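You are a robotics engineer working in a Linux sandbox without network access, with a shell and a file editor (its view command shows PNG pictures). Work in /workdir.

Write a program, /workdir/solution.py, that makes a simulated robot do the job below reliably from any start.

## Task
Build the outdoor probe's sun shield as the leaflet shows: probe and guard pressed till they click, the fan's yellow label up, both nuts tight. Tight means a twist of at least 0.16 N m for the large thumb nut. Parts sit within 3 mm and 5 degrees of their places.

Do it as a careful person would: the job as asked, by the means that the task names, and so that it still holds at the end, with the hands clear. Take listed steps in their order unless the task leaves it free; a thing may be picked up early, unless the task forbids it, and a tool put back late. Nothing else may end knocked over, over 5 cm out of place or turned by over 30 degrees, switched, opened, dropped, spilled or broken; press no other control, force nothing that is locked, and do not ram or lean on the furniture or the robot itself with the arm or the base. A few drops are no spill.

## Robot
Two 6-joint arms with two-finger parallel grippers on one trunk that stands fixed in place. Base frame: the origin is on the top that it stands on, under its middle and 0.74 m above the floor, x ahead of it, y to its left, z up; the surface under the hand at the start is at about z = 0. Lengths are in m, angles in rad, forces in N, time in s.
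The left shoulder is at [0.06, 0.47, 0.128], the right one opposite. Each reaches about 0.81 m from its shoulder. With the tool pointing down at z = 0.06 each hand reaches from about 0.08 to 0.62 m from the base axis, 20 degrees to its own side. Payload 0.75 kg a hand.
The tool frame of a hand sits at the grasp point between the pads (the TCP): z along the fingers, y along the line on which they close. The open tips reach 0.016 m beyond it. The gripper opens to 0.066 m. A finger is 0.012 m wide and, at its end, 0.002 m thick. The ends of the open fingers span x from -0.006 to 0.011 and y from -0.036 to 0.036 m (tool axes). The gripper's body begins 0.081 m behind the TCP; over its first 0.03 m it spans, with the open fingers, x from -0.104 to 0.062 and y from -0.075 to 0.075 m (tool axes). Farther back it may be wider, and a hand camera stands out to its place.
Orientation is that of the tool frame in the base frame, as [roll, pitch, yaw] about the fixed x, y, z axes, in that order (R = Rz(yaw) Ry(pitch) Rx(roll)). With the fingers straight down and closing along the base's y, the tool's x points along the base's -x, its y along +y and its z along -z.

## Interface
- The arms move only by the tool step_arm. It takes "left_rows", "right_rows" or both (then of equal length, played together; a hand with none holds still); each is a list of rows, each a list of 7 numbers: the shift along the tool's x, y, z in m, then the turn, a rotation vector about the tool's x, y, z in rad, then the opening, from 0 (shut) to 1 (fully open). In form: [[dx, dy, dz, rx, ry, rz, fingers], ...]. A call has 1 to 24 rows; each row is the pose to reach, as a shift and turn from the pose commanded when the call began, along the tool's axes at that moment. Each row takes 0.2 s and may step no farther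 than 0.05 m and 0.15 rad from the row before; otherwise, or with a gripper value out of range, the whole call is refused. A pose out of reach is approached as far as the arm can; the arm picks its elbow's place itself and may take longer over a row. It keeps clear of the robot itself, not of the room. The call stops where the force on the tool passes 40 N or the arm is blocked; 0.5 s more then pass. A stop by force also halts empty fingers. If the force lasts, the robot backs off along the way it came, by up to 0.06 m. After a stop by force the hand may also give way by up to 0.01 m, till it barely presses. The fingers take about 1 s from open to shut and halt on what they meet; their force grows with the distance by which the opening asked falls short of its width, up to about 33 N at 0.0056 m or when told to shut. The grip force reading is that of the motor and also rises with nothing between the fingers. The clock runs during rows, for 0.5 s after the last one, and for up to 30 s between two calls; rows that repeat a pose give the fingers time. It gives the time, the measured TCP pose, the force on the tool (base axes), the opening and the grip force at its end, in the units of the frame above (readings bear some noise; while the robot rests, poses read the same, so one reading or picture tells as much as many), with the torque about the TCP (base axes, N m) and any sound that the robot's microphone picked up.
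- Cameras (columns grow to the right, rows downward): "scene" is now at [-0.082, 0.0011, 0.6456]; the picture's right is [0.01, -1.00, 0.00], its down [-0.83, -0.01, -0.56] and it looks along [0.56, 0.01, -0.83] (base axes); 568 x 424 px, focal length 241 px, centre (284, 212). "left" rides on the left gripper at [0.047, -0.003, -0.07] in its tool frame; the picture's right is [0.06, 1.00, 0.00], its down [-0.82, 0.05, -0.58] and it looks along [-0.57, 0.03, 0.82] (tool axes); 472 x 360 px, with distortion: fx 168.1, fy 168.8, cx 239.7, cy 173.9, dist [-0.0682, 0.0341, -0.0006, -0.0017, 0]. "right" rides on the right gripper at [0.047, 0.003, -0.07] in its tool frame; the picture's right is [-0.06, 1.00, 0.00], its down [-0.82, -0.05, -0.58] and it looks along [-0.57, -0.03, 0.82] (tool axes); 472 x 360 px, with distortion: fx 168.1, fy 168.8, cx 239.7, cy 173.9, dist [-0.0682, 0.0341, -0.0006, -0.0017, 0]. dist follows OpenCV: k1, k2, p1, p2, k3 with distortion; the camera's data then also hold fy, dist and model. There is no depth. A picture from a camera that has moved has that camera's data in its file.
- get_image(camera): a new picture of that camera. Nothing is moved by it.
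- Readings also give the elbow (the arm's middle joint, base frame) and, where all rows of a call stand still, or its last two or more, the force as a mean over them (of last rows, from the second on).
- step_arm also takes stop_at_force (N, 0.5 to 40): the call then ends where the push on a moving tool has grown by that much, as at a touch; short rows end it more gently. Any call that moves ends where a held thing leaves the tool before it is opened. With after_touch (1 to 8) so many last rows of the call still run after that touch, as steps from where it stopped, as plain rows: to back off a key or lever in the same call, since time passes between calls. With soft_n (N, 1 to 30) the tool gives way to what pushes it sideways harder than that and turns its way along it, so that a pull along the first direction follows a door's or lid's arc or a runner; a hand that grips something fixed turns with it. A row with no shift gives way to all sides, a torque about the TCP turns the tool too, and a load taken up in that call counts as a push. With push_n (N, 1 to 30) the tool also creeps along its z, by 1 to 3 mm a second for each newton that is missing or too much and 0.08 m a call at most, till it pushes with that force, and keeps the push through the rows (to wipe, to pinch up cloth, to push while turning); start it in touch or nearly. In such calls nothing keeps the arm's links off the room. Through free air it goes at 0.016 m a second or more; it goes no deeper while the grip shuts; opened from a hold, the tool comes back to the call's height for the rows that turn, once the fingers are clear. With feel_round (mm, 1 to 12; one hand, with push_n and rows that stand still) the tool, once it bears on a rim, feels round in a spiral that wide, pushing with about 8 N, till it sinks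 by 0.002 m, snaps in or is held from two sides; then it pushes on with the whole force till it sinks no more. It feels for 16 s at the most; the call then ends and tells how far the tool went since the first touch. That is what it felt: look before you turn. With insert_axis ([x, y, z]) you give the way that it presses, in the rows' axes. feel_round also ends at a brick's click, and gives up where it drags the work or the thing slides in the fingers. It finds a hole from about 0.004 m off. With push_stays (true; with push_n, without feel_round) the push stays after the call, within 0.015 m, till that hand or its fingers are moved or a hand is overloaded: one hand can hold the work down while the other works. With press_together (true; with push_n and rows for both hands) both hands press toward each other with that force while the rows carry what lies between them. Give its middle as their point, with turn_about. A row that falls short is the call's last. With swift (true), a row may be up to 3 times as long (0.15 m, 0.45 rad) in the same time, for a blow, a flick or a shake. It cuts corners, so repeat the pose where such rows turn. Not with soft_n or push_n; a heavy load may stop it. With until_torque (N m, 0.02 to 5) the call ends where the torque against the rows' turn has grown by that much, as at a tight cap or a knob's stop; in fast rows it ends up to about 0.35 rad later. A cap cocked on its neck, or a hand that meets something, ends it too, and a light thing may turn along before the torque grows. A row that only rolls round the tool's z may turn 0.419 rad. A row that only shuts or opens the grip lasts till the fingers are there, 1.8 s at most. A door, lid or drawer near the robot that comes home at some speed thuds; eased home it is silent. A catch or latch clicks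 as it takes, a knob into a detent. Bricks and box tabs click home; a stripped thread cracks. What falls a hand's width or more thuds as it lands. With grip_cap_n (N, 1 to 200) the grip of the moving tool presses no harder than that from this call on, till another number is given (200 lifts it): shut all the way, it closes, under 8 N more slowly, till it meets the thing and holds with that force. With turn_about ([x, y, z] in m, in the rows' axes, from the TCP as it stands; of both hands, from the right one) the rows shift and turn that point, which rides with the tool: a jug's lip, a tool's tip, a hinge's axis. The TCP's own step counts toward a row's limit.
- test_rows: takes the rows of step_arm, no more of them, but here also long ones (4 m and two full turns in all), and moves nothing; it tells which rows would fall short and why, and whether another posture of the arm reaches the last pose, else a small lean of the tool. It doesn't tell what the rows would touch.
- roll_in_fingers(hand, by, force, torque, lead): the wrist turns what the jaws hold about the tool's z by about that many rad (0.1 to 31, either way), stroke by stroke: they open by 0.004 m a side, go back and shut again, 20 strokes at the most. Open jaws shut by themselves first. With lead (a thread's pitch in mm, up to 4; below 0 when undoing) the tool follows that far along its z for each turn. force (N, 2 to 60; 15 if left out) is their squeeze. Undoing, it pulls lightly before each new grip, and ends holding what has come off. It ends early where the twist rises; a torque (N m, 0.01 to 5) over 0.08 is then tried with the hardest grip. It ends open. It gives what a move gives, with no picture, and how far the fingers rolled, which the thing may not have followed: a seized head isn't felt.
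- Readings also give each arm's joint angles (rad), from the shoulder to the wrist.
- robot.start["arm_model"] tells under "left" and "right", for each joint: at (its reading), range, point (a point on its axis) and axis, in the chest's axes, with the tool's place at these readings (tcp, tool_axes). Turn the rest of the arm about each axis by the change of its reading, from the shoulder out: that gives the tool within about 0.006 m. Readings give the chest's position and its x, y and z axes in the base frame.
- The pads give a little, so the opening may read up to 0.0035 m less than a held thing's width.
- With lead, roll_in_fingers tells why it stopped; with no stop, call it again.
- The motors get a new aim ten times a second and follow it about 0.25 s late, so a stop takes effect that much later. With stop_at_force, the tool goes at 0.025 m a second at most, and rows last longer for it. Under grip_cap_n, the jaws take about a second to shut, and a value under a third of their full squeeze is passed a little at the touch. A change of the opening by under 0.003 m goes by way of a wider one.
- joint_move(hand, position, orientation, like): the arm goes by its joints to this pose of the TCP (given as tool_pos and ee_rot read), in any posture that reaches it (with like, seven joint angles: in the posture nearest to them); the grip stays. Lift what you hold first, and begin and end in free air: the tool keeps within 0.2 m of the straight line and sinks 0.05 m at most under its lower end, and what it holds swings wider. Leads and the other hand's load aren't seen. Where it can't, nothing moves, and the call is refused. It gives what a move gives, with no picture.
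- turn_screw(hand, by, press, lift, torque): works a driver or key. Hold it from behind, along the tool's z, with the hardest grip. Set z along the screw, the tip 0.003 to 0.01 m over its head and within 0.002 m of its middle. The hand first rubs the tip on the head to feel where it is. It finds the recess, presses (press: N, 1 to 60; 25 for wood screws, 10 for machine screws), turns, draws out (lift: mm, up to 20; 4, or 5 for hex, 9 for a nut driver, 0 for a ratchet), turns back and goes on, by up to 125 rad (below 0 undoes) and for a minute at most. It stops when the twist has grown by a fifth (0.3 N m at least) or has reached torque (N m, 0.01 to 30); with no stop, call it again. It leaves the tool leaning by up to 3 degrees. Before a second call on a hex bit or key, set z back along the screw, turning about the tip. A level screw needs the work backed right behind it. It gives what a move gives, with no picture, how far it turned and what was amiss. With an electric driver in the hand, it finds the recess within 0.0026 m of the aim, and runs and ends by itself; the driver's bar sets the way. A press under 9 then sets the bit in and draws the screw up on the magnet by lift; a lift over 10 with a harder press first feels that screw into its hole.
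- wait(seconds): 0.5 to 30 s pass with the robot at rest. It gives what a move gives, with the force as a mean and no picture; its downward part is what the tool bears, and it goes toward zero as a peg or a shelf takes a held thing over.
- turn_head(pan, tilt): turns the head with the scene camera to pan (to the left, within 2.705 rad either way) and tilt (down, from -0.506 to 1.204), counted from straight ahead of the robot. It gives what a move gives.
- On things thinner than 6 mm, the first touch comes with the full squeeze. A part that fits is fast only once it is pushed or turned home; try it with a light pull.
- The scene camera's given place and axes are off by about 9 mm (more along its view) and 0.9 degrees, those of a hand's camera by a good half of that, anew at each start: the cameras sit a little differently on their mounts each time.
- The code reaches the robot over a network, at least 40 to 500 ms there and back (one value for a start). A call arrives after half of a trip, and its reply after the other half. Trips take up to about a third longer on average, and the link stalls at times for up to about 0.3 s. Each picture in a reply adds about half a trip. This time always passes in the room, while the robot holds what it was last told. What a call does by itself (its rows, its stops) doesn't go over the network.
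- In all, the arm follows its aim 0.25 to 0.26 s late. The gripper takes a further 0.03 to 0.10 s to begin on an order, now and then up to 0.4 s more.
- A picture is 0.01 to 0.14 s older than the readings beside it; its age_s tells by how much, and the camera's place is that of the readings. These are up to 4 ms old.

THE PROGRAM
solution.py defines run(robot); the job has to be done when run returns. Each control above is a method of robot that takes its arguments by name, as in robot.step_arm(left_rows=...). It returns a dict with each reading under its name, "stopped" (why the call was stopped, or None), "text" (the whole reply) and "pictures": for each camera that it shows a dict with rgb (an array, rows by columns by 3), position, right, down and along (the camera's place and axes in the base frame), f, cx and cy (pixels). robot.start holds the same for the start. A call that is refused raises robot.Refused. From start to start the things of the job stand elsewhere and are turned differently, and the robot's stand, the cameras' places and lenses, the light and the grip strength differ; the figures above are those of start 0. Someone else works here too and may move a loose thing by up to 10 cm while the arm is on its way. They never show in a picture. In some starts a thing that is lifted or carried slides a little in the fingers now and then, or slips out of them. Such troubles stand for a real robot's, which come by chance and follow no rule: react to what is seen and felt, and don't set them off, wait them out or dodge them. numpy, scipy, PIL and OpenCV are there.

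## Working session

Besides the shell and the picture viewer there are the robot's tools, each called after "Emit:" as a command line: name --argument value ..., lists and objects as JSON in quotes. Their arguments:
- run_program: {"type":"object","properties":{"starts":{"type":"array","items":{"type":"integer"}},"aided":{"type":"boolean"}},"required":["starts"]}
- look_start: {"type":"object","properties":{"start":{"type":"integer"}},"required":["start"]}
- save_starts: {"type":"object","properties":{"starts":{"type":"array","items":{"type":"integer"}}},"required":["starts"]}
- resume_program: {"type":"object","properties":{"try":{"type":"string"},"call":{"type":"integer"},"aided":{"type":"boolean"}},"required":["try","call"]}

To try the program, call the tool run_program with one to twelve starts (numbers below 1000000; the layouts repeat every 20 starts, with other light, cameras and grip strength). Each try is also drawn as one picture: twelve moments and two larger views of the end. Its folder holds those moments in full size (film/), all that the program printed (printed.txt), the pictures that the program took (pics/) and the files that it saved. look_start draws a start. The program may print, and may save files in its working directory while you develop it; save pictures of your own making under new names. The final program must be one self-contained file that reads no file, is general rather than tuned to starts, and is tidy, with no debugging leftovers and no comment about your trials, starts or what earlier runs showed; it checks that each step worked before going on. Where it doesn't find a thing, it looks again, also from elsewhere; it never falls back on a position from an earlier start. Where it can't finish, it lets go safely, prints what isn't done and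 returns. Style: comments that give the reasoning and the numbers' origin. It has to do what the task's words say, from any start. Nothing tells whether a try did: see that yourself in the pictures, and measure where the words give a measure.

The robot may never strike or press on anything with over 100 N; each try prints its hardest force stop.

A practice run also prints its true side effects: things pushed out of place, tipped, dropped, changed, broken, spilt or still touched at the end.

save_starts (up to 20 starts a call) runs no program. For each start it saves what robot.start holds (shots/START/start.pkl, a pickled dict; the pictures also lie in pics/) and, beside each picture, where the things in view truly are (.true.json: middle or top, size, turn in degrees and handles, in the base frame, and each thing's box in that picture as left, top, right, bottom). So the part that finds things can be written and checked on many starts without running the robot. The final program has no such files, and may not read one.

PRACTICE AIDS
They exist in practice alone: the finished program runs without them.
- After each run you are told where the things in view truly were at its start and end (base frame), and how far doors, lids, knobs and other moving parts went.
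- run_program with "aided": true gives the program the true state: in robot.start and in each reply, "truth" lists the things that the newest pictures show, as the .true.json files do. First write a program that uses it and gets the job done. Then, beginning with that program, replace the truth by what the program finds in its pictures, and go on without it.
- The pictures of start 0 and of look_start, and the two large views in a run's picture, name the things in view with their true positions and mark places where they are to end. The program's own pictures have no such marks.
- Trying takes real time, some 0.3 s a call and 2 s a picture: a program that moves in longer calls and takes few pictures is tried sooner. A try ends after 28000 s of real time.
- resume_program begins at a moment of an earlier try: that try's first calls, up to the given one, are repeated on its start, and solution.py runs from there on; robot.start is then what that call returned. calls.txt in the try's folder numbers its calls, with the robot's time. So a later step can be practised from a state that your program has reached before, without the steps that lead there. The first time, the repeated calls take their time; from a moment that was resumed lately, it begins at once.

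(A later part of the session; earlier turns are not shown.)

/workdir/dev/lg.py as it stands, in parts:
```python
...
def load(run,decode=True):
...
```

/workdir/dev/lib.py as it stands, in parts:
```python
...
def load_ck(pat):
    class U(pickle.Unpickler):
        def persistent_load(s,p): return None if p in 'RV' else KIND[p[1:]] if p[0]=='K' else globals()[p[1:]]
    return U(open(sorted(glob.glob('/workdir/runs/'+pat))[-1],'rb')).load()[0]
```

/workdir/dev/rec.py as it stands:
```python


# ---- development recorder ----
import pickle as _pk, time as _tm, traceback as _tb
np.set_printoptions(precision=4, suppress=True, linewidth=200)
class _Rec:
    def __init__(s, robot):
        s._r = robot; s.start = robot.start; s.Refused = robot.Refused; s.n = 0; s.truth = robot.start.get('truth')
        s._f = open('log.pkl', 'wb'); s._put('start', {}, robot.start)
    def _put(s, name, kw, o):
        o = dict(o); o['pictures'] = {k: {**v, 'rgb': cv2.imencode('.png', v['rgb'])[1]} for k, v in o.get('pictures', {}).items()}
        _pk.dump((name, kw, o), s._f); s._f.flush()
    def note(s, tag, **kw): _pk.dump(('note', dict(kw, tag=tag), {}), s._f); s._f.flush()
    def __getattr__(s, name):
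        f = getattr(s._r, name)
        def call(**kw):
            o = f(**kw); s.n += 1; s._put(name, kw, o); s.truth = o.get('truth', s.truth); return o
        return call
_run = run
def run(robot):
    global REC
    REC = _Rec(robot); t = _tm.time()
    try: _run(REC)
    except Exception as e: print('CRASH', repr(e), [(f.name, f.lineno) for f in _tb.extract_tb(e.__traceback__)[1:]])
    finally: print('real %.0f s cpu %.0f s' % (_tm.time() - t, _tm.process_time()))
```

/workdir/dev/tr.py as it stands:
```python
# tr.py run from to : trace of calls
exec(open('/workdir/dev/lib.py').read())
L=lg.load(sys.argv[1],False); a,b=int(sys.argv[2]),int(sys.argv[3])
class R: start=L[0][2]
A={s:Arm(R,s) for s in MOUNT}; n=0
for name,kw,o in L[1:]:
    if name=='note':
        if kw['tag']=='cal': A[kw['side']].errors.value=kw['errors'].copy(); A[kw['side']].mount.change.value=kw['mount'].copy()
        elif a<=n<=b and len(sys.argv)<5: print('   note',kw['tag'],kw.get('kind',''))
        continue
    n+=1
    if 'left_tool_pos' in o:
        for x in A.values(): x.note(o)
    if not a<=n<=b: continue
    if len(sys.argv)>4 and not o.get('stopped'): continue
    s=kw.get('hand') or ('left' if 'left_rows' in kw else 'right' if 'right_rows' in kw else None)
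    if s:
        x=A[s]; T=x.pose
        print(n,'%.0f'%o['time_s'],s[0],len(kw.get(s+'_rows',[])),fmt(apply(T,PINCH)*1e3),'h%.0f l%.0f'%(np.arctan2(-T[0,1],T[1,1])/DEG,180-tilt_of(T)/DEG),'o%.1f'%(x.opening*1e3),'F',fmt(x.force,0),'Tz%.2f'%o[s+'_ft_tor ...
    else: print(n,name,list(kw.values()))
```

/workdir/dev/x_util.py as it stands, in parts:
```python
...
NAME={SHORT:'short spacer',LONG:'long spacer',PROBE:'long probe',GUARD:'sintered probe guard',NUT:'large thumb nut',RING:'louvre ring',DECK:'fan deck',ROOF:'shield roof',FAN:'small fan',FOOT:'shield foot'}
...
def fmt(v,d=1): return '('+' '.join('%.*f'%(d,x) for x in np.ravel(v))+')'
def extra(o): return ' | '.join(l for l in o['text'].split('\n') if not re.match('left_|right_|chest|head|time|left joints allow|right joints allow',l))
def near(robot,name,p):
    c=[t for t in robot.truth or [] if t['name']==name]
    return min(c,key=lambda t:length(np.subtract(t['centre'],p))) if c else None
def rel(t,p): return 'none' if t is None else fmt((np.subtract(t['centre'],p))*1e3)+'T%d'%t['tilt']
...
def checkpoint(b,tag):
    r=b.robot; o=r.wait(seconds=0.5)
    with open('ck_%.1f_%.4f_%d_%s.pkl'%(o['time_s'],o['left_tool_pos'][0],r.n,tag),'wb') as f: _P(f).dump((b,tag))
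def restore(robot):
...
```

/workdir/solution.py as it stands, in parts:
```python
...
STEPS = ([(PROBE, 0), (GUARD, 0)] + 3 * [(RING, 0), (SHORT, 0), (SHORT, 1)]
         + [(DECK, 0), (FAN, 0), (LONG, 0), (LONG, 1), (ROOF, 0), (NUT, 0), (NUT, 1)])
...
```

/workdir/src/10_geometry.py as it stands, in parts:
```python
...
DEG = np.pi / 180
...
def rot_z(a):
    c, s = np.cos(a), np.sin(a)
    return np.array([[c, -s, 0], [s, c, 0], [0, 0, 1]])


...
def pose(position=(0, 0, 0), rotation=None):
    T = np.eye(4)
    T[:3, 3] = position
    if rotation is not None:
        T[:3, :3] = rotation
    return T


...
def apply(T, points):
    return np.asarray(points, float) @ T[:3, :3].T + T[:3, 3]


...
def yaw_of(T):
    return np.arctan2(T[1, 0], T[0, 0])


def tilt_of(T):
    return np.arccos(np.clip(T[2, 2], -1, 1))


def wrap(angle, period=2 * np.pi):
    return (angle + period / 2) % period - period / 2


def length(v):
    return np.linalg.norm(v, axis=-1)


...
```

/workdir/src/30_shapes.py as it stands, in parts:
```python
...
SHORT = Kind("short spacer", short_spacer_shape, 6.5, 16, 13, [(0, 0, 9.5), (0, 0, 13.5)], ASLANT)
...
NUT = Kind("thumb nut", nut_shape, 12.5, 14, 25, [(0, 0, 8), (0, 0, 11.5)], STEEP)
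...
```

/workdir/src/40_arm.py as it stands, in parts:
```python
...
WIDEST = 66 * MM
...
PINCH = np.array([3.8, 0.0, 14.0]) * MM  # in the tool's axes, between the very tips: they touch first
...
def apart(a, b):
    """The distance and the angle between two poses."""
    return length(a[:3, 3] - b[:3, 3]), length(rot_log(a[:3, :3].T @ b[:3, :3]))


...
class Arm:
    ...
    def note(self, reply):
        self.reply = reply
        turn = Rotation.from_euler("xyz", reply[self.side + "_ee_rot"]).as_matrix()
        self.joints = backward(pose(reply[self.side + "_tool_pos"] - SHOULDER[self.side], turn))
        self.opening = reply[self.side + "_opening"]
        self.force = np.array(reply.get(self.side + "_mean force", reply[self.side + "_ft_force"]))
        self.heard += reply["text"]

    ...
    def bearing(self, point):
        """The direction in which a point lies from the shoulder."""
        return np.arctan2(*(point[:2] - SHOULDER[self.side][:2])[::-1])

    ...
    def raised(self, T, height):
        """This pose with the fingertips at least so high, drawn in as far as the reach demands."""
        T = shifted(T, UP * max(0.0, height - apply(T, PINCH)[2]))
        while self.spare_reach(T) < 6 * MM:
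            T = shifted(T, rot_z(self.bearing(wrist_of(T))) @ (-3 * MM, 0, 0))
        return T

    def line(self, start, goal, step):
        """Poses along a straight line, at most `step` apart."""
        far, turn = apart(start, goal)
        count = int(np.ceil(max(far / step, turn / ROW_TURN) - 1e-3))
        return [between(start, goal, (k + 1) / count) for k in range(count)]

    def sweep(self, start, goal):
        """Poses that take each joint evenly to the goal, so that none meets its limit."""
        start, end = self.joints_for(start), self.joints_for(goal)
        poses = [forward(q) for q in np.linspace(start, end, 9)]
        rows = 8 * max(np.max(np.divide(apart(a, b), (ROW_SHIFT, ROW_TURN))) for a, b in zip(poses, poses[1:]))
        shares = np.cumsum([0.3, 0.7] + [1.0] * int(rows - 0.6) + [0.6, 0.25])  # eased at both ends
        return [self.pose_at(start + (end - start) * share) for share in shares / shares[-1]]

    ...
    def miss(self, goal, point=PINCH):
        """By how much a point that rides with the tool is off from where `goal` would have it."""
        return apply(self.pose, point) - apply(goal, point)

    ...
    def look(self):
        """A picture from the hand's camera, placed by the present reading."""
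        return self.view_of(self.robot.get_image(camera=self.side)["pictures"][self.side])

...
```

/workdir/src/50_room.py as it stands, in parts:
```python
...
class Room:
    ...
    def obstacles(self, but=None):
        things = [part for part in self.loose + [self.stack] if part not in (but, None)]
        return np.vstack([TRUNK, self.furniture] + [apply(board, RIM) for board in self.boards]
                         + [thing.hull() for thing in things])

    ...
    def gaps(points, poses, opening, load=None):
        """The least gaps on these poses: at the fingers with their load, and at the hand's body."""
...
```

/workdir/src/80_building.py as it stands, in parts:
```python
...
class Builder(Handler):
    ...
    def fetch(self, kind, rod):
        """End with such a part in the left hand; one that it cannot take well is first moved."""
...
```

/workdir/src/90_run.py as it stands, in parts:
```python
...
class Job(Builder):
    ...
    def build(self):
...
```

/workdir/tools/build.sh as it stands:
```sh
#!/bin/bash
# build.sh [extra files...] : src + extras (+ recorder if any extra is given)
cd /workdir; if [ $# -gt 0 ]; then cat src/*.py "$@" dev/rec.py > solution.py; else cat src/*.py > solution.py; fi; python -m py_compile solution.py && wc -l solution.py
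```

```bash
cd /workdir; cat > dev/x_trace.py <<'E'

# ---- development trace: wraps the program, changes nothing in it ----
_T=open('trace.txt','w')
def tr(*a,nl=False): _T.write(('\n' if nl else ' ')+' '.join(map(str,a))); _T.flush()
def _wrap(owner,name):
    def deco(f):
        old=owner[name] if isinstance(owner,dict) else getattr(owner,name)
        def new(*a,**k): return f(old,*a,**k)
        if isinstance(owner,dict): owner[name]=new
        else: setattr(owner,name,new)
    return deco
@_wrap(globals(),'settle')
def _(old,views,shape,guesses,*a,**k):
    s,p=old(views,shape,guesses,*a,**k); c=sys._getframe(2).f_code.co_name; d=(p-guesses[0])[:3,3]*1e3
    tr({'locate':'loc','measure_stack':'stk','guide_offset':'tip','sits_well':'sit'}.get(c,c)+'%.0f'%(100*s)+(fmt(d,0) if length(d)>1.5 else '')+('t%.0f'%(tilt_of(p)/DEG) if tilt_of(p)>1.5*DEG else '')); return s,p
@_wrap(Handler,'measure_hold')
def _(old,b,arm,view):
    h=arm.hold; s=old(b,arm,view); d=(arm.hold-h)[:3,3]*1e3; t=apart(h,arm.hold)[1]/DEG
    tr('hold%.0f'%(100*s)+(fmt(d,0) if length(d)>1.5 else '')+('t%.0f'%t if t>3 else '')); return s
@_wrap(Arm,'look')
def _(old,a):
    a.robot.note(sys._getframe(2).f_code.co_name,kind=a.load and NAME[a.load.kind],hold=a.hold,stack=JOB.room.stack and JOB.room.stack.pose,left=len(JOB.todo)); return old(a)
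@_wrap(Arm,'sink_to')
def _(old,a,goal,point=PINCH,*x,**k):
    ok=old(a,goal,point,*x,**k); m=rot_z(-a.bearing(goal[:3,3]))@a.miss(goal,point)*1e3
    tr(('v' if ok else 'BLOCK F%.0f'%a.force[2])+(fmt(m) if not ok or length(m[:2])>1.2 or m[2]<-2.5 else '')); return ok
@_wrap(Arm,'wiggle')
def _(old,a,p): z=apply(a.pose,p)[2]; old(a,p); tr('wig%.1f'%((apply(a.pose,p)[2]-z)*1e3))
@_wrap(Arm,'press')
def _(old,a,n,*x): old(a,n,*x); tr('p%d'%n)
@_wrap(Arm,'anchor')
def _(old,a): T=a.pose; old(a); tr('anc%.0f'%(apart(T,a.pose)[0]*1e3)+'!'*a.adrift)
@_wrap(Arm,'roll')
def _(old,a,q,*x,**k):
    ok=old(a,q,*x,**k)
    if q>-2: tr('r%.0f/%.0f'%((a.told-a.joints)[5]*1e3,100*a.reply['left_ft_torque'][2])+('S%.1f'%a.joints[5] if k else ''))
    return ok
@_wrap(Arm,'note')
def _(old,a,o):
    old(a,o); e=extra(o)
    if o.get('stopped') or 'heard' in e: tr('<#%d %s>'%(a.robot.n,'tq' if 'the torque' in e and 'heard' not in e else e[:130]))
@_wrap(Handler,'take')
def _(old,b,a,g): tr('[%s%.0f#%d'%(a.side[0].upper(),g.lean/DEG,b.robot.n)); old(b,a,g); tr('o%.1f]'%(a.opening*1e3))
@_wrap(Handler,'set_down')
def _(old,b,*x): tr('down'); old(b,*x)
@_wrap(Surveyor,'make_out')
def _(old,b,s,v,k):
    old(b,s,v,k); tr('SURVEY#%d %d/%d'%(b.robot.n,len(b.room.loose),len(k)))
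    for a in b.arms: a.of_fingers=[]; b.robot.note('cal',side=a.side,errors=a.errors.value,mount=a.mount.change.value)
def truly(b,p):
    s=b.room.stack; c=apply(s.pose@p.pose,(0,0,p.kind.height/2)); t=near(b.robot,NAME[p.kind],c); f=near(b.robot,'shield foot',c)
    if t and f: tr('TRUE'+rel(t,c+(f['centre']-s.position)*(1,1,0))+('y%.0f'%(wrap((t['yaw']-f['yaw'])*DEG,p.kind.period)/DEG) if p.kind.period else ''))
@_wrap(Builder,'check_seat')
def _(old,b): tr('|#%d'%b.robot.n); ok=old(b); tr('ok' if ok else 'NOTSEATED'); truly(b,b.room.stack.fitted[-1]); return ok
@_wrap(Builder,'at_nut')
def _(old,b,rod,w):
    tr('   ',w.__name__,'#%d'%b.robot.n,nl=True); r=old(b,rod,w); tr(r)
    if b.robot.truth: b.left.look(); truly(b,[p for p in b.room.stack.fitted if p.kind is NUT][rod])
    return r
@_wrap(Job,'step')
def _(old,b):
    checkpoint(b,len(STEPS)-len(b.todo)); tr(len(STEPS)-len(b.todo),b.todo[0][0].name[:9],'#%d'%b.robot.n,nl=True); old(b)
_say=print
def print(*a): tr('**',*a,'**'); _say(*a)
def run(robot):
    global JOB
    JOB,_=restore(robot)
    if JOB is None: JOB=Job(robot)
    JOB.build(); print('sim %.0f s, %d calls'%(JOB.left.reply['time_s'],robot.n))
E
cat > tools/dev.sh <<'E'
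#!/bin/bash
/workdir/tools/build.sh dev/x_util.py dev/x_trace.py "$@"
E
chmod +x tools/dev.sh; tools/dev.sh
```

```text
1862 solution.py
```

Emit:
run_program --starts '[101,102,103,112,117]' --aided true

```text
start 101: the program ran to its end; ended at 612 s after 268 calls; force stops 5, the hardest at 60 N; side effects: sh short21 is still touched; sh foot is still touched; picture: runs/025_start101/film.png
truly, at the start (base frame, m): shield foot middle [0.395, 0.092, 0.073], turned -86.0 degrees; louvre ring middle [0.259, 0.424, 0.012], turned -79.0 degrees; short spacer middle [0.215, 0.129, 0.008], turned 70.0 degrees; short spacer middle [0.246, 0.05, 0.008], turned 151.0 degrees; louvre ring middle [0.285, 0.286, 0.012], turned -79.0 degrees; short spacer middle [0.415, -0.193, 0.013], turned -56.0 degrees; short spacer middle [0.519, -0.231, 0.008], turned -14.0 degrees; louvre ring middle [0.396, 0.45, 0.012], turned -79.0 degrees; short spacer middle [0.299, -0.266, 0.013], turned -88.0 degrees; short spacer middle [0.19, 0.093, 0.008], turned 36.0 degrees; fan deck middle [0.422, 0.313, 0.017], turned -79.0 degrees; small fan middle [0.114, -0.119, 0.01], turned -65.0 degrees; shield roof middle [0.423, -0.098, 0.019], turned -176.0 degrees; long spacer middle [0.1, -0.199, 0.019], turned -34.0 degrees; long spacer middle [0.563, -0.189, 0.019], turned -119.0 degrees; long probe middle [0.34, -0.012, 0.027], turned 118.0 degrees
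truly, at the end (base frame, m): shield foot middle [0.189, 0.028, 0.073], turned -158.0 degrees; louvre ring middle [0.189, 0.028, 0.032], turned 22.0 degrees; louvre ring middle [0.19, 0.028, 0.05], turned 23.0 degrees; short spacer middle [0.411, -0.221, 0.013], turned -52.0 degrees; short spacer middle [0.519, -0.231, 0.008], turned -14.0 degrees; louvre ring middle [0.396, 0.45, 0.012], turned -79.0 degrees; short spacer middle [0.3, -0.301, 0.013], turned -85.0 degrees; short spacer middle [0.153, 0.014, 0.065], turned 13.0 degrees; fan deck middle [0.422, 0.313, 0.017], turned -79.0 degrees; small fan middle [0.114, -0.119, 0.01], turned -65.0 degrees; shield roof middle [0.413, -0.126, 0.019], turned -172.0 degrees; long spacer middle [0.1, -0.199, 0.019], turned -34.0 degrees; long spacer middle [0.563, -0.189, 0.019], turned -119.0 degrees; long probe middle [0.189, 0.028, 0.041], turned 94.0 degrees; sintered probe guard middle [0.189, 0.028, 0.057], turned 67.0 degrees; large thumb nut middle [0.341, -0.291, 0.012], turned 97.0 degrees
Setback: the short spacer is not where it was
Setback: the short spacer does not go home
Setback: the arm was stopped on its way
Setback: the arm was stopped on its way
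Setback: the arm was stopped on its way
Setback: the arm was stopped on its way
Setback: the arm was stopped on its way
CRASH Setback('too many setbacks') [('run', 1837), ('build', 1732), ('persist', 1728)]
real 758 s cpu 75 s

start 102: the program ran to its end; ended at 494 s after 256 calls; force stops 5, the hardest at 50 N; side effects: sh short10 is still touched; sh foot is still touched; picture: runs/025_start102/film.png
truly, at the start (base frame, m): shield foot middle [0.369, 0.101, 0.073], turned -90.0 degrees; louvre ring middle [0.286, 0.422, 0.012], turned -95.0 degrees; short spacer middle [0.652, -0.189, 0.008], turned -149.0 degrees; short spacer middle [0.219, 0.131, 0.008], turned -137.0 degrees; louvre ring middle [0.261, 0.274, 0.012], turned -171.0 degrees; short spacer middle [0.134, -0.235, 0.008], turned 150.0 degrees; short spacer middle [0.436, -0.245, 0.013], turned 24.0 degrees; louvre ring middle [0.426, 0.41, 0.012], turned -95.0 degrees; short spacer middle [0.197, 0.027, 0.008], turned -54.0 degrees; short spacer middle [0.252, 0.069, 0.008], turned 150.0 degrees; fan deck middle [0.413, 0.27, 0.017], turned -95.0 degrees; small fan middle [0.108, -0.167, 0.01], turned 88.0 degrees; shield roof middle [0.432, -0.083, 0.019], turned -90.0 degrees; long spacer middle [0.326, -0.078, 0.024], turned -10.0 degrees; long spacer middle [0.293, -0.169, 0.024], turned -150.0 degrees; long probe middle [0.498, 0.135, 0.022], turned 146.0 degrees
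truly, at the end (base frame, m): shield foot middle [0.227, 0.012, 0.076], turned 46.0 degrees; louvre ring middle [0.227, 0.014, 0.035], turned 47.0 degrees; short spacer middle [0.652, -0.189, 0.008], turned -149.0 degrees; louvre ring middle [0.227, 0.012, 0.053], turned -133.0 degrees; short spacer middle [0.201, -0.015, 0.078], turned 149.0 degrees; short spacer middle [0.44, -0.271, 0.013], turned 28.0 degrees; louvre ring middle [0.425, 0.41, 0.012], turned -95.0 degrees; short spacer middle [0.253, 0.039, 0.069], turned 163.0 degrees; fan deck middle [0.413, 0.27, 0.017], turned -95.0 degrees; small fan middle [0.108, -0.167, 0.01], turned 88.0 degrees; shield roof middle [0.425, -0.11, 0.019], turned -86.0 degrees; long spacer middle [0.319, -0.115, 0.024], turned -6.0 degrees; long spacer middle [0.293, -0.208, 0.024], turned -146.0 degrees; long probe middle [0.227, 0.013, 0.044], turned -32.0 degrees; sintered probe guard middle [0.228, 0.012, 0.06], turned 155.0 degrees; large thumb nut middle [0.271, 0.147, 0.007], turned 158.0 degrees
Setback: the short spacer does not go home
Setback: the arm was stopped on its way
Setback: the arm was stopped on its way
Setback: the arm was stopped on its way
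Setback: the arm was stopped on its way
Setback: the arm was stopped on its way
CRASH Setback('too many setbacks') [('run', 1837), ('build', 1732), ('persist', 1728)]
real 710 s cpu 59 s

start 103: the program ran to its end; ended at 2239 s after 989 calls; force stops 3, the hardest at 50 N; side effects: none; picture: runs/025_start103/film.png
truly, at the start (base frame, m): shield foot middle [0.393, 0.071, 0.073], turned 172.0 degrees; louvre ring middle [0.283, 0.391, 0.012], turned -92.0 degrees; short spacer middle [0.156, 0.033, 0.008], turned -50.0 degrees; short spacer middle [0.232, -0.032, 0.008], turned -51.0 degrees; louvre ring middle [0.279, 0.252, 0.012], turned -92.0 degrees; short spacer middle [0.316, -0.353, 0.008], turned -110.0 degrees; short spacer middle [0.437, -0.244, 0.013], turned 164.0 degrees; louvre ring middle [0.423, 0.388, 0.012], turned -92.0 degrees; short spacer middle [0.256, 0.081, 0.008], turned -111.0 degrees; fan deck middle [0.419, 0.248, 0.017], turned -92.0 degrees; small fan middle [0.296, -0.277, 0.015], turned 121.0 degrees; shield roof middle [0.432, -0.133, 0.019], turned -90.0 degrees; long spacer middle [0.617, -0.315, 0.019], turned -77.0 degrees; long spacer middle [0.215, -0.336, 0.019], turned -78.0 degrees; long probe middle [0.129, 0.096, 0.022], turned -37.0 degrees; sintered probe guard middle [0.293, -0.219, 0.018], turned -36.0 degrees
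truly, at the end (base frame, m): shield foot middle [0.197, -0.013, 0.073], turned 8.0 degrees; louvre ring middle [0.196, -0.014, 0.032], turned -171.0 degrees; louvre ring middle [0.196, -0.014, 0.06], turned 9.0 degrees; short spacer middle [0.235, -0.008, 0.069], turned -5.0 degrees; louvre ring middle [0.423, 0.388, 0.012], turned -92.0 degrees; fan deck middle [0.419, 0.248, 0.017], turned -92.0 degrees; small fan middle [0.298, -0.293, 0.015], turned 124.0 degrees; shield roof middle [0.426, -0.143, 0.019], turned -87.0 degrees; long spacer middle [0.617, -0.315, 0.019], turned -77.0 degrees; long spacer middle [0.215, -0.336, 0.019], turned -78.0 degrees; long probe middle [0.198, -0.011, 0.042], turned 147.0 degrees; sintered probe guard middle [0.199, -0.009, 0.058], turned 136.0 degrees; large thumb nut middle [0.316, -0.198, 0.012], turned -173.0 degrees; large thumb nut middle [0.486, -0.328, 0.012], turned -157.0 degrees; green t-shirt middle [0.307, -0.538, 0.039], its own corners (two of the hem, then the upper outer ends) [[0.388, -0.542, 0.006], [0.312, -0.561, 0.005], [0.291, -0.44, 0.005], [0.368, -0.611, 0.007]], the middle of its top edge [0.215, -0.485, 0.006], 17% lying open; washing basket middle [0.422, -0.528, 0.043], turned -90.0 degrees
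Setback: the short spacer does not go home
Setback: the arm was stopped on its way
Setback: the arm was stopped on its way
Setback: the fingers do not get hold of the short spacer
Setback: the short spacer is not where it was
Setback: no short spacer is found that a hand can take
Setback: no short spacer is found that a hand can take
Setback: no short spacer is found that a hand can take
Setback: no short spacer is found that a hand can take
Setback: no short spacer is found that a hand can take
Setback: no short spacer is found that a hand can take
CRASH Setback('too many setbacks') [('run', 1837), ('build', 1732), ('persist', 1728)]
real 2668 s cpu 428 s

start 112: the program ran to its end; ended at 890 s after 421 calls; force stops 0; side effects: none; picture: runs/025_start112/film.png
truly, at the start (base frame, m): shield foot middle [0.381, 0.134, 0.073], turned -91.0 degrees; louvre ring middle [0.274, 0.455, 0.012], turned -93.0 degrees; short spacer middle [0.363, -0.202, 0.013], turned 33.0 degrees; short spacer middle [0.279, 0.065, 0.008], turned 121.0 degrees; louvre ring middle [0.267, 0.315, 0.012], turned -93.0 degrees; short spacer middle [0.622, -0.154, 0.008], turned 87.0 degrees; short spacer middle [0.14, -0.289, 0.008], turned 52.0 degrees; louvre ring middle [0.414, 0.448, 0.012], turned -93.0 degrees; short spacer middle [0.215, -0.002, 0.008], turned -119.0 degrees; short spacer middle [0.132, 0.103, 0.008], turned -26.0 degrees; fan deck middle [0.407, 0.308, 0.017], turned -93.0 degrees; small fan middle [0.407, -0.248, 0.015], turned -43.0 degrees; shield roof middle [0.444, -0.098, 0.019], turned -102.0 degrees; long spacer middle [0.435, 0.006, 0.019], turned -79.0 degrees; long spacer middle [0.537, -0.142, 0.019], turned 114.0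 degrees; long probe middle [0.478, 0.081, 0.022], turned 59.0 degrees
truly, at the end (base frame, m): shield foot middle [0.376, 0.138, 0.073], turned -91.0 degrees; louvre ring middle [0.376, 0.138, 0.032], turned 89.0 degrees; short spacer middle [0.363, -0.202, 0.013], turned 33.0 degrees; louvre ring middle [0.376, 0.138, 0.05], turned -91.0 degrees; louvre ring middle [0.376, 0.138, 0.069], turned 89.0 degrees; fan deck middle [0.407, 0.308, 0.017], turned -93.0 degrees; small fan middle [0.407, -0.248, 0.015], turned -43.0 degrees; shield roof middle [0.444, -0.098, 0.019], turned -102.0 degrees; long spacer middle [0.435, 0.006, 0.019], turned -79.0 degrees; long spacer middle [0.537, -0.142, 0.019], turned 114.0 degrees; long probe middle [0.376, 0.138, 0.041], turned 135.0 degrees; sintered probe guard middle [0.376, 0.138, 0.057], turned 43.0 degrees; large thumb nut middle [0.214, -0.118, 0.009], turned 3.0 degrees; large thumb nut middle [0.484, 0.132, 0.007], turned 1.0 degrees; green t-shirt middle [0.307, -0.488, 0.039], its own corners (two of the hem, then the upper outer ends) [[0.388, -0.492, 0.006], [0.312, -0.511, 0.005], [0.291, -0.39, 0.005], [0.368, -0.561, 0.007]], the middle of its top edge [0.215, -0.435, 0.006], 17% lying open; washing basket middle [0.422, -0.478, 0.043], turned -90.0 degrees
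Setback: the probe does not go on
Setback: the probe does not go on
Setback: the fingers do not get hold of the short spacer
Setback: no free way for the hand
Setback: no free way for the hand
Setback: no free way for the hand
Setback: no free way for the hand
Setback: no free way for the hand
Setback: no free way for the hand
CRASH Setback('too many setbacks') [('run', 1837), ('build', 1732), ('persist', 1728)]
real 990 s cpu 78 s

start 117: the program ran to its end; ended at 1435 s after 596 calls; force stops 3, the hardest at 46 N; side effects: sh short20 is still touched; picture: runs/025_start117/film.png
truly, at the start (base frame, m): shield foot middle [0.386, 0.083, 0.073], turned -6.0 degrees; louvre ring middle [0.301, 0.449, 0.012], turned -91.0 degrees; short spacer middle [0.172, -0.252, 0.008], turned 79.0 degrees; short spacer middle [0.17, 0.0, 0.008], turned 8.0 degrees; louvre ring middle [0.161, 0.241, 0.007], turned -10.0 degrees; short spacer middle [0.346, -0.302, 0.008], turned -27.0 degrees; short spacer middle [0.505, 0.173, 0.008], turned -151.0 degrees; louvre ring middle [0.441, 0.445, 0.012], turned -91.0 degrees; short spacer middle [0.375, -0.27, 0.013], turned 37.0 degrees; short spacer middle [0.349, -0.051, 0.013], turned 22.0 degrees; fan deck middle [0.438, 0.305, 0.017], turned -91.0 degrees; small fan middle [0.29, -0.066, 0.015], turned -158.0 degrees; shield roof middle [0.432, -0.083, 0.019], turned -90.0 degrees; long spacer middle [0.278, -0.165, 0.024], turned 76.0 degrees; long spacer middle [0.432, -0.197, 0.024], turned -89.0 degrees; long probe middle [0.126, -0.121, 0.022], turned 37.0 degrees
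truly, at the end (base frame, m): shield foot middle [0.106, -0.026, 0.073], turned -98.0 degrees; louvre ring middle [0.301, 0.449, 0.012], turned -91.0 degrees; short spacer middle [0.101, -0.064, 0.063], turned -26.0 degrees; short spacer middle [0.101, -0.064, 0.047], turned 37.0 degrees; louvre ring middle [0.106, -0.026, 0.032], turned -97.0 degrees; short spacer middle [0.117, 0.0, 0.047], turned -162.0 degrees; louvre ring middle [0.441, 0.445, 0.012], turned -91.0 degrees; short spacer middle [0.363, -0.29, 0.013], turned 42.0 degrees; short spacer middle [0.116, -0.064, 0.047], turned 129.0 degrees; fan deck middle [0.438, 0.305, 0.017], turned -91.0 degrees; small fan middle [0.262, -0.093, 0.015], turned -154.0 degrees; shield roof middle [0.405, -0.099, 0.019], turned -85.0 degrees; long spacer middle [0.258, -0.194, 0.024], turned 79.0 degrees; long spacer middle [0.414, -0.213, 0.024], turned -84.0 degrees; long probe middle [0.106, -0.023, 0.042], turned -19.0 degrees; sintered probe guard middle [0.106, -0.02, 0.057], turned 94.0 degrees
Setback: the short spacer does not go home
Setback: the short spacer is not where it was
Setback: the short spacer does not go home
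Setback: the short spacer is not where it was
Setback: the short spacer does not go home
Setback: the short spacer is not where it was
Setback: no free way for the hand
Setback: no free way for the hand
CRASH Setback('too many setbacks') [('run', 1837), ('build', 1732), ('persist', 1728)]
real 1840 s cpu 242 s
```

```bash
cd /workdir; for s in 101 102 112; do echo "== $s"; cut -c1-520 runs/025_start$s/trace.txt | head -14 | grep -v '^[0-9]* short spa #[0-9]* \*\*'; done
```

```text
== 101

0 probe #1 anc1 anc0 SURVEY#45 18/18 stk91 [L30#48 loc63 v o10.5] hold84 stk58 v v v <#63 heard: snap> p6 p0 |#66 stk90 sit78 ok TRUE(0.0 0.0 0.0)T1
1 probe gua #69 [L30#69 loc100 v o12.2] hold95 stk66 tip78 v v v <#85 heard: snap> p6 p0 |#88 stk92 sit45 ok
2 louvre ri #91 [L0#91 loc100 v o32.4] hold82 v(-0.2 0.7 -4.7) v v v |#111 stk94 sit100 ok TRUE(0.0 0.0 0.6)T0y0
3 short spa #114 [L30#114 loc100 v o11.8] hold86 stk91 tip82 v(-0.7 -0.2 -4.4) BLOCK F7(2.0 3.2 5.9) hold86 stk93 tip100 v v v v |#144 stk93 sit100 ok TRUE(0.5 -0.1 0.6)T0
4 short spa #147 [L30#147 loc0 ** Setback: the short spacer is not where it was **
4 short spa #150 SURVEY#187 14/14 stk91 [L30#190 loc100 v o11.2] hold90 stk86 tip82 v v v v |#212 stk93 sit100 ok TRUE(-0.6 0.1 0.6)T0
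5 louvre ri #215 [L0#215 loc100 v o32.5] hold75 v v v v(0.7 -1.0 -0.1) |#237 stk94 sit97 ok TRUE(-0.0 1.0 0.2)T0y0
6 short spa #240 [L30#240 loc100 v o11.5] hold87 stk87 tip100 v v BLOCK F11(1.4 -1.0 6.7) wig0.1 BLOCK F10(1.7 -0.9 6.8) wig-0.1 BLOCK F10(1.4 -0.7 6.7) wig0.0 ** Setback: the short spacer does not go home ** down <#260 stops so far: 1, the hardest at 49 N | stopped in row 24 (left hand): the force on the tool passed its limit at 49 N (the readings> ** Setback: the arm was stopped on its way ** down anc0 <#262 stops so far: 2, the hardest at 50 N | stopped in row 9 (left hand): the force on the tool passed its limi
== 102

0 probe #1 anc0 anc0 SURVEY#45 18/18 stk80 [L30#48 loc85 v o10.7] hold88 stk62 v BLOCK F10(0.5 -0.2 2.6) hold83 stk59 v(1.3 -0.1 0.7) BLOCK F8(1.3 0.1 3.5) hold83 stk60 v <#78 heard: snap> v p0 |#81 stk82 sit69 ok TRUE(-0.0 -0.0 -0.0)T1
1 probe gua #84 [L30#84 loc100 v(1.0 0.9 0.4) o11.6] hold100 stk75 tip78 v v v <#104 heard: snap> p6 p0 |#107 stk85 sit74 ok TRUE(-1.0 0.0 0.5)T2
2 louvre ri #110 [L0#110 loc99 v o32.5] hold82 v v v(-1.3 0.3 1.6) v |#130 stk91 sit100 ok TRUE(-0.0 -1.0 0.6)T0y1
3 short spa #133 [L30#133 loc98 v o11.6] hold83 stk96 tip82 v v v(-1.2 -0.7 0.6) v |#153 stk93 sit100 ok TRUE(0.3 -0.0 0.6)T0
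4 short spa #156 [L30#156 loc93 v o11.6] hold87 stk79 tip82 v v v v |#176 stk89 sit100 ok TRUE(0.6 -1.0 0.6)T0
5 louvre ri #179 [L0#179 loc98 v o32.8] hold82(-2 1 0) v v v v |#201 stk87 sit98 ok TRUE(0.0 -1.0 0.2)T0y0
6 short spa #204 [L30#204 loc96 v o11.3] hold83 stk88 tip82 v v BLOCK F8(0.6 -0.3 6.1) wig-7.1 v v |#224 stk89 sit100 ok TRUE(-0.6 -1.0 0.2)T0
7 short spa #227 [L42#227 loc91 v o11.3] hold80 stk84 tip71 v v BLOCK F13(1.7 0.9 6.4) wig0.1 BLOCK F10(2.8 2.9 6.5) wig-0.1 BLOCK F10(3.2 3.7 6.4) wig-8.9 ** Setback: the short spacer does not go home ** down <#248 stops so far: 1, the hardest at 49 N | stopped in row 14 (left hand): the force on the tool passed its limit at 49 N (the readings> ** Setback: the arm was stopped on its way ** down anc0 <#250 stops so far: 2, the hardest at 49 N | stopped in row 7 (left hand): the force on the tool passed its limit at
== 112

0 probe #1 anc0 anc0 SURVEY#45 18/18 stk82 [L30#48 loc85 v(-0.9 -1.6 -1.8) o10.5] hold87 stk59 v BLOCK F9(0.6 -0.0 2.6) hold87 stk58(-2 2 0) v BLOCK F3(0.8 -0.2 6.5) hold87t4 stk59 v BLOCK F8(0.3 0.6 3.1) hold87 stk63 v(0.3 -1.2 0.3) BLOCK F10(0.4 -1.0 2.7) hold87 stk59 v BLOCK F8(0.6 1.1 3.2) ** Setback: the probe does not go on ** down hold87 BLOCK F8(1.7 -0.3 1.6)
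0 probe #106 [L30#106 loc85 v o10.5] hold86 stk49 v BLOCK F9(0.7 0.5 2.2) hold87 stk50 v BLOCK F7(0.8 0.2 3.9) hold79 stk53 v(0.8 -1.0 0.2) BLOCK F9(1.3 -0.2 5.7) hold88 stk55 v BLOCK F9(0.5 -0.6 2.2) hold88 stk52(-1 1 0) v BLOCK F10(0.4 0.9 2.4) ** Setback: the probe does not go on ** down hold87t3 BLOCK F7(3.6 0.1 1.3)
0 probe #164 [L30#164 loc78 v o10.5] hold86 stk52(-1 1 0) v v v <#180 heard: snap> p6 p0 |#183 stk88 sit61t2 ok TRUE(0.0 0.0 -0.0)T3
1 probe gua #186 [L30#186 loc95 v o12.1] hold100t3 stk79 tip53 v BLOCK F5(1.4 -0.5 5.5) hold86 stk79 tip50t3 v BLOCK F5(1.4 -0.5 5.3) hold82 stk72 tip72t3 v v v <#217 heard: snap> p6 p0 |#220 stk86 sit49 ok TRUE(0.0 0.0 0.5)T1
2 louvre ri #223 [L0#223 loc99 v o32.4] hold98 v v v v |#245 stk83 sit99 ok TRUE(0.0 0.0 0.6)T0y0
3 short spa #248 [L30#248 loc100 v o12.1] hold83 stk84 tip86 v v v v |#268 stk83 sit100 ok TRUE(0.2 -0.0 0.6)T0
4 short spa #271 [L30#271 loc100 v o12.1] hold87 stk83 tip82 v v v v |#291 stk87 sit100 ok TRUE(0.6 0.0 0.6)T0
5 louvre ri #294 [L0#294 loc95 v o32.8] hold81(-2 1 1) v v v(0.3 -0.0 -2.5) v |#314 stk92 sit98 ok TRUE(-0.0 -0.0 0.2)T0y0
6 short spa #317 [L30#317 loc100 v o12.1] hold80 stk95 tip82 v v v v |#337 stk86 sit100 ok TRUE(0.5 -0.0 0.2)T0
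7 short spa #340 [L50#340 loc83(-1 1 1) BLOCK F2(2.3 -0.6 4.9) ** Setback: the fingers do not get hold of the short spacer **
7 short spa #347 [R30#347 loc93 v o11.7] down hold90 BLOCK F8(0.4 -0.1 0.6) [L30#365 loc100 v o12.1] hold87 stk89 tip89 v v v v |#388 stk86 sit100 ok TRUE(0.4 0.0 0.2)T0
8 louvre ri #391 [L0#391 loc99 v o32.8] hold83 v v v v |#412 stk81 sit97 ok TRUE(0.0 0.0 0.8)T0y0
9 short spa #415 [R40#415 ** Setback: no free way for the hand **
```

```bash
cd /workdir; for s in 103 117; do echo "== $s"; cut -c1-330 runs/025_start$s/trace.txt | head -8 | grep BLOCK; done; python dev/tr.py 025_start112 340 346; cat > /tmp/t.py <<'E'
exec(open('/workdir/dev/lib.py').read())
b=load_ck('025_start112/ck_*_415_9.pkl'); room=b.room
def take(arm,g):
    goal=arm.raised(g.pose,.038); print(fmt(g.part.position*1e3),(g.turn+yaw_of(g.part.pose))/DEG,g.lean/DEG); pts=room.obstacles()
    print(room.gaps(pts,[goal],WIDEST)*1e3)
    for h in (.07,.11,.15,.19,.22):
        up,over=arm.raised(arm.goal,h),arm.raised(goal,h)
        print(h,[fmt(room.gaps(pts,w or [up],WIDEST)*1e3) for w in (arm.line(arm.goal,up,.015),arm.sweep(up,over),arm.line(over,goal,.015))])
    sys.exit()
b.take=take; b.fetch(SHORT,0)
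E
python /tmp/t.py
```

```text
== 103
0 probe #1 anc1 anc1 SURVEY#45 18/18 stk82 [L30#47 loc83 v o10.4] hold87 stk62 v BLOCK F7(0.4 -0.1 3.9) hold87 stk61 v BLOCK F8(1.2 0.5 3.3) hold84 stk67 v BLOCK F9(-0.4 0.1 3.5) hold84 stk65 v BLOCK F9(-0.1 -0.8 3.7) hold84 stk63 v <#95 heard: snap> v(0.4 1.2 -0.0) p0 |#98 stk81 sit61 ok TRUE(-1.0 0.0 0.0)T1
3 short spa #149 [L30#149 loc100 v o11.8] hold100 stk82 tip75 v v BLOCK F12(0.4 1.2 4.9) wig-0.0 BLOCK F8(0.5 0.6 4.9) wig0.0 BLOCK F7(0.6 0.4 5.0) wig-0.0 ** Setback: the short spacer does not go home ** down <#168 stops so far: 1, the hardest at 50 N | stopped in row 15 (left hand): the force on the tool passed its limit at 50
3 short spa #176 [L30#176 anc1 loc72 BLOCK F12(2.9 3.7 14.7) ** Setback: the fingers do not get hold of the short spacer **
3 short spa #186 SURVEY#223 12/15 SURVEY#260 12/15 SURVEY#297 12/15 stk74 [L30#299 loc70 v o11.5] hold94 stk71 tip61 v v BLOCK F8(0.4 0.4 4.9) wig-8.0 v(-0.3 0.4 -3.0) v |#318 stk73 sit100 ok TRUE(-0.6 -0.5 0.6)T0
== 117
3 short spa #112 [L30#112 loc100 v(-1.4 1.8 -1.4) o11.6] hold83 stk76 tip86 v v BLOCK F11(2.0 1.4 5.5) wig-0.1 BLOCK F7(2.2 0.6 5.4) wig-0.1 BLOCK F7(2.2 0.1 5.4) wig-0.1 ** Setback: the short spacer does not go home ** down hold31 BLOCK F35(9.8 29.6 59.3) <#134 stops so far: 1, the hardest at 46 N | stopped in row 2 (left hand)
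3 short spa #139 SURVEY#176 13/15 SURVEY#213 12/15 SURVEY#250 12/15 stk45 [L30#253 loc100 v(0.2 -1.3 -1.4) o11.3] hold93 stk45 tip48(2 0 0) v v BLOCK F8(1.8 1.0 6.8) wig-5.7 v(1.1 -0.7 1.1) v(5.3 -1.6 -0.1) |#273 stk32(1 1 0) sit19(-0 -2 2) stk36(1 1 0) sit43(0 -1 2) stk31 sit35 NOTSEATED TRUE(0.0 -10.0 2.6)T3
4 short spa #280 [L30#280 loc100 v o11.6] hold87 stk31(2 1 0) tip32 BLOCK F10(1.2 0.6 3.0) BLOCK F10(1.2 0.6 10.0) hold87 stk29(2 1 -0) tip18 BLOCK F8(0.6 0.7 3.0) BLOCK F8(0.6 0.7 10.0) hold87 stk24(2 1 -0) tip25 v(1.9 0.0 -1.0) BLOCK F9(1.8 0.0 6.0) hold93 stk31(-2 0 -0) tip18 v(-0.7 1.0 -0.9) v v(0.0 1.7 1.0) BLOCK F10(3.7 3.
340 wait [0.5]
341 703 l 20 (363.8 -203.4 40.1) h-60 l50 o65.9 F (-0 1 2) Tz0.02 
   note take None
342 get_image ['left']
343 706 l 5 (363.1 -204.3 20.0) h-60 l49 o24.6 F (-3 8 1) Tz0.04 
344 708 l 7 (364.4 -207.9 20.2) h-60 l50 o24.6 F (-1 -1 2) Tz0.04 
345 709 l 1 (364.3 -207.7 19.7) h-60 l50 o24.6 F (-0 -1 2) Tz0.05 
346 711 l 5 (364.5 -205.2 25.7) h-60 l49 o24.6 F (1 -1 -3) Tz-0.04 
(623.2 -156.8 0.0) 29.999999999999996 40.0
[  2.5  20.1]
0.07 ['(25.0 25.0)', '(4.8 22.0)', '(0.5 20.1)']
0.11 ['(25.0 25.0)', '(5.2 21.7)', '(2.3 20.1)']
0.15 ['(25.0 25.0)', '(7.8 25.0)', '(2.1 20.1)']
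0.19 ['(25.0 25.0)', '(10.7 25.0)', '(1.8 20.1)']
0.22 ['(25.0 25.0)', '(12.7 25.0)', '(2.1 20.1)']
```

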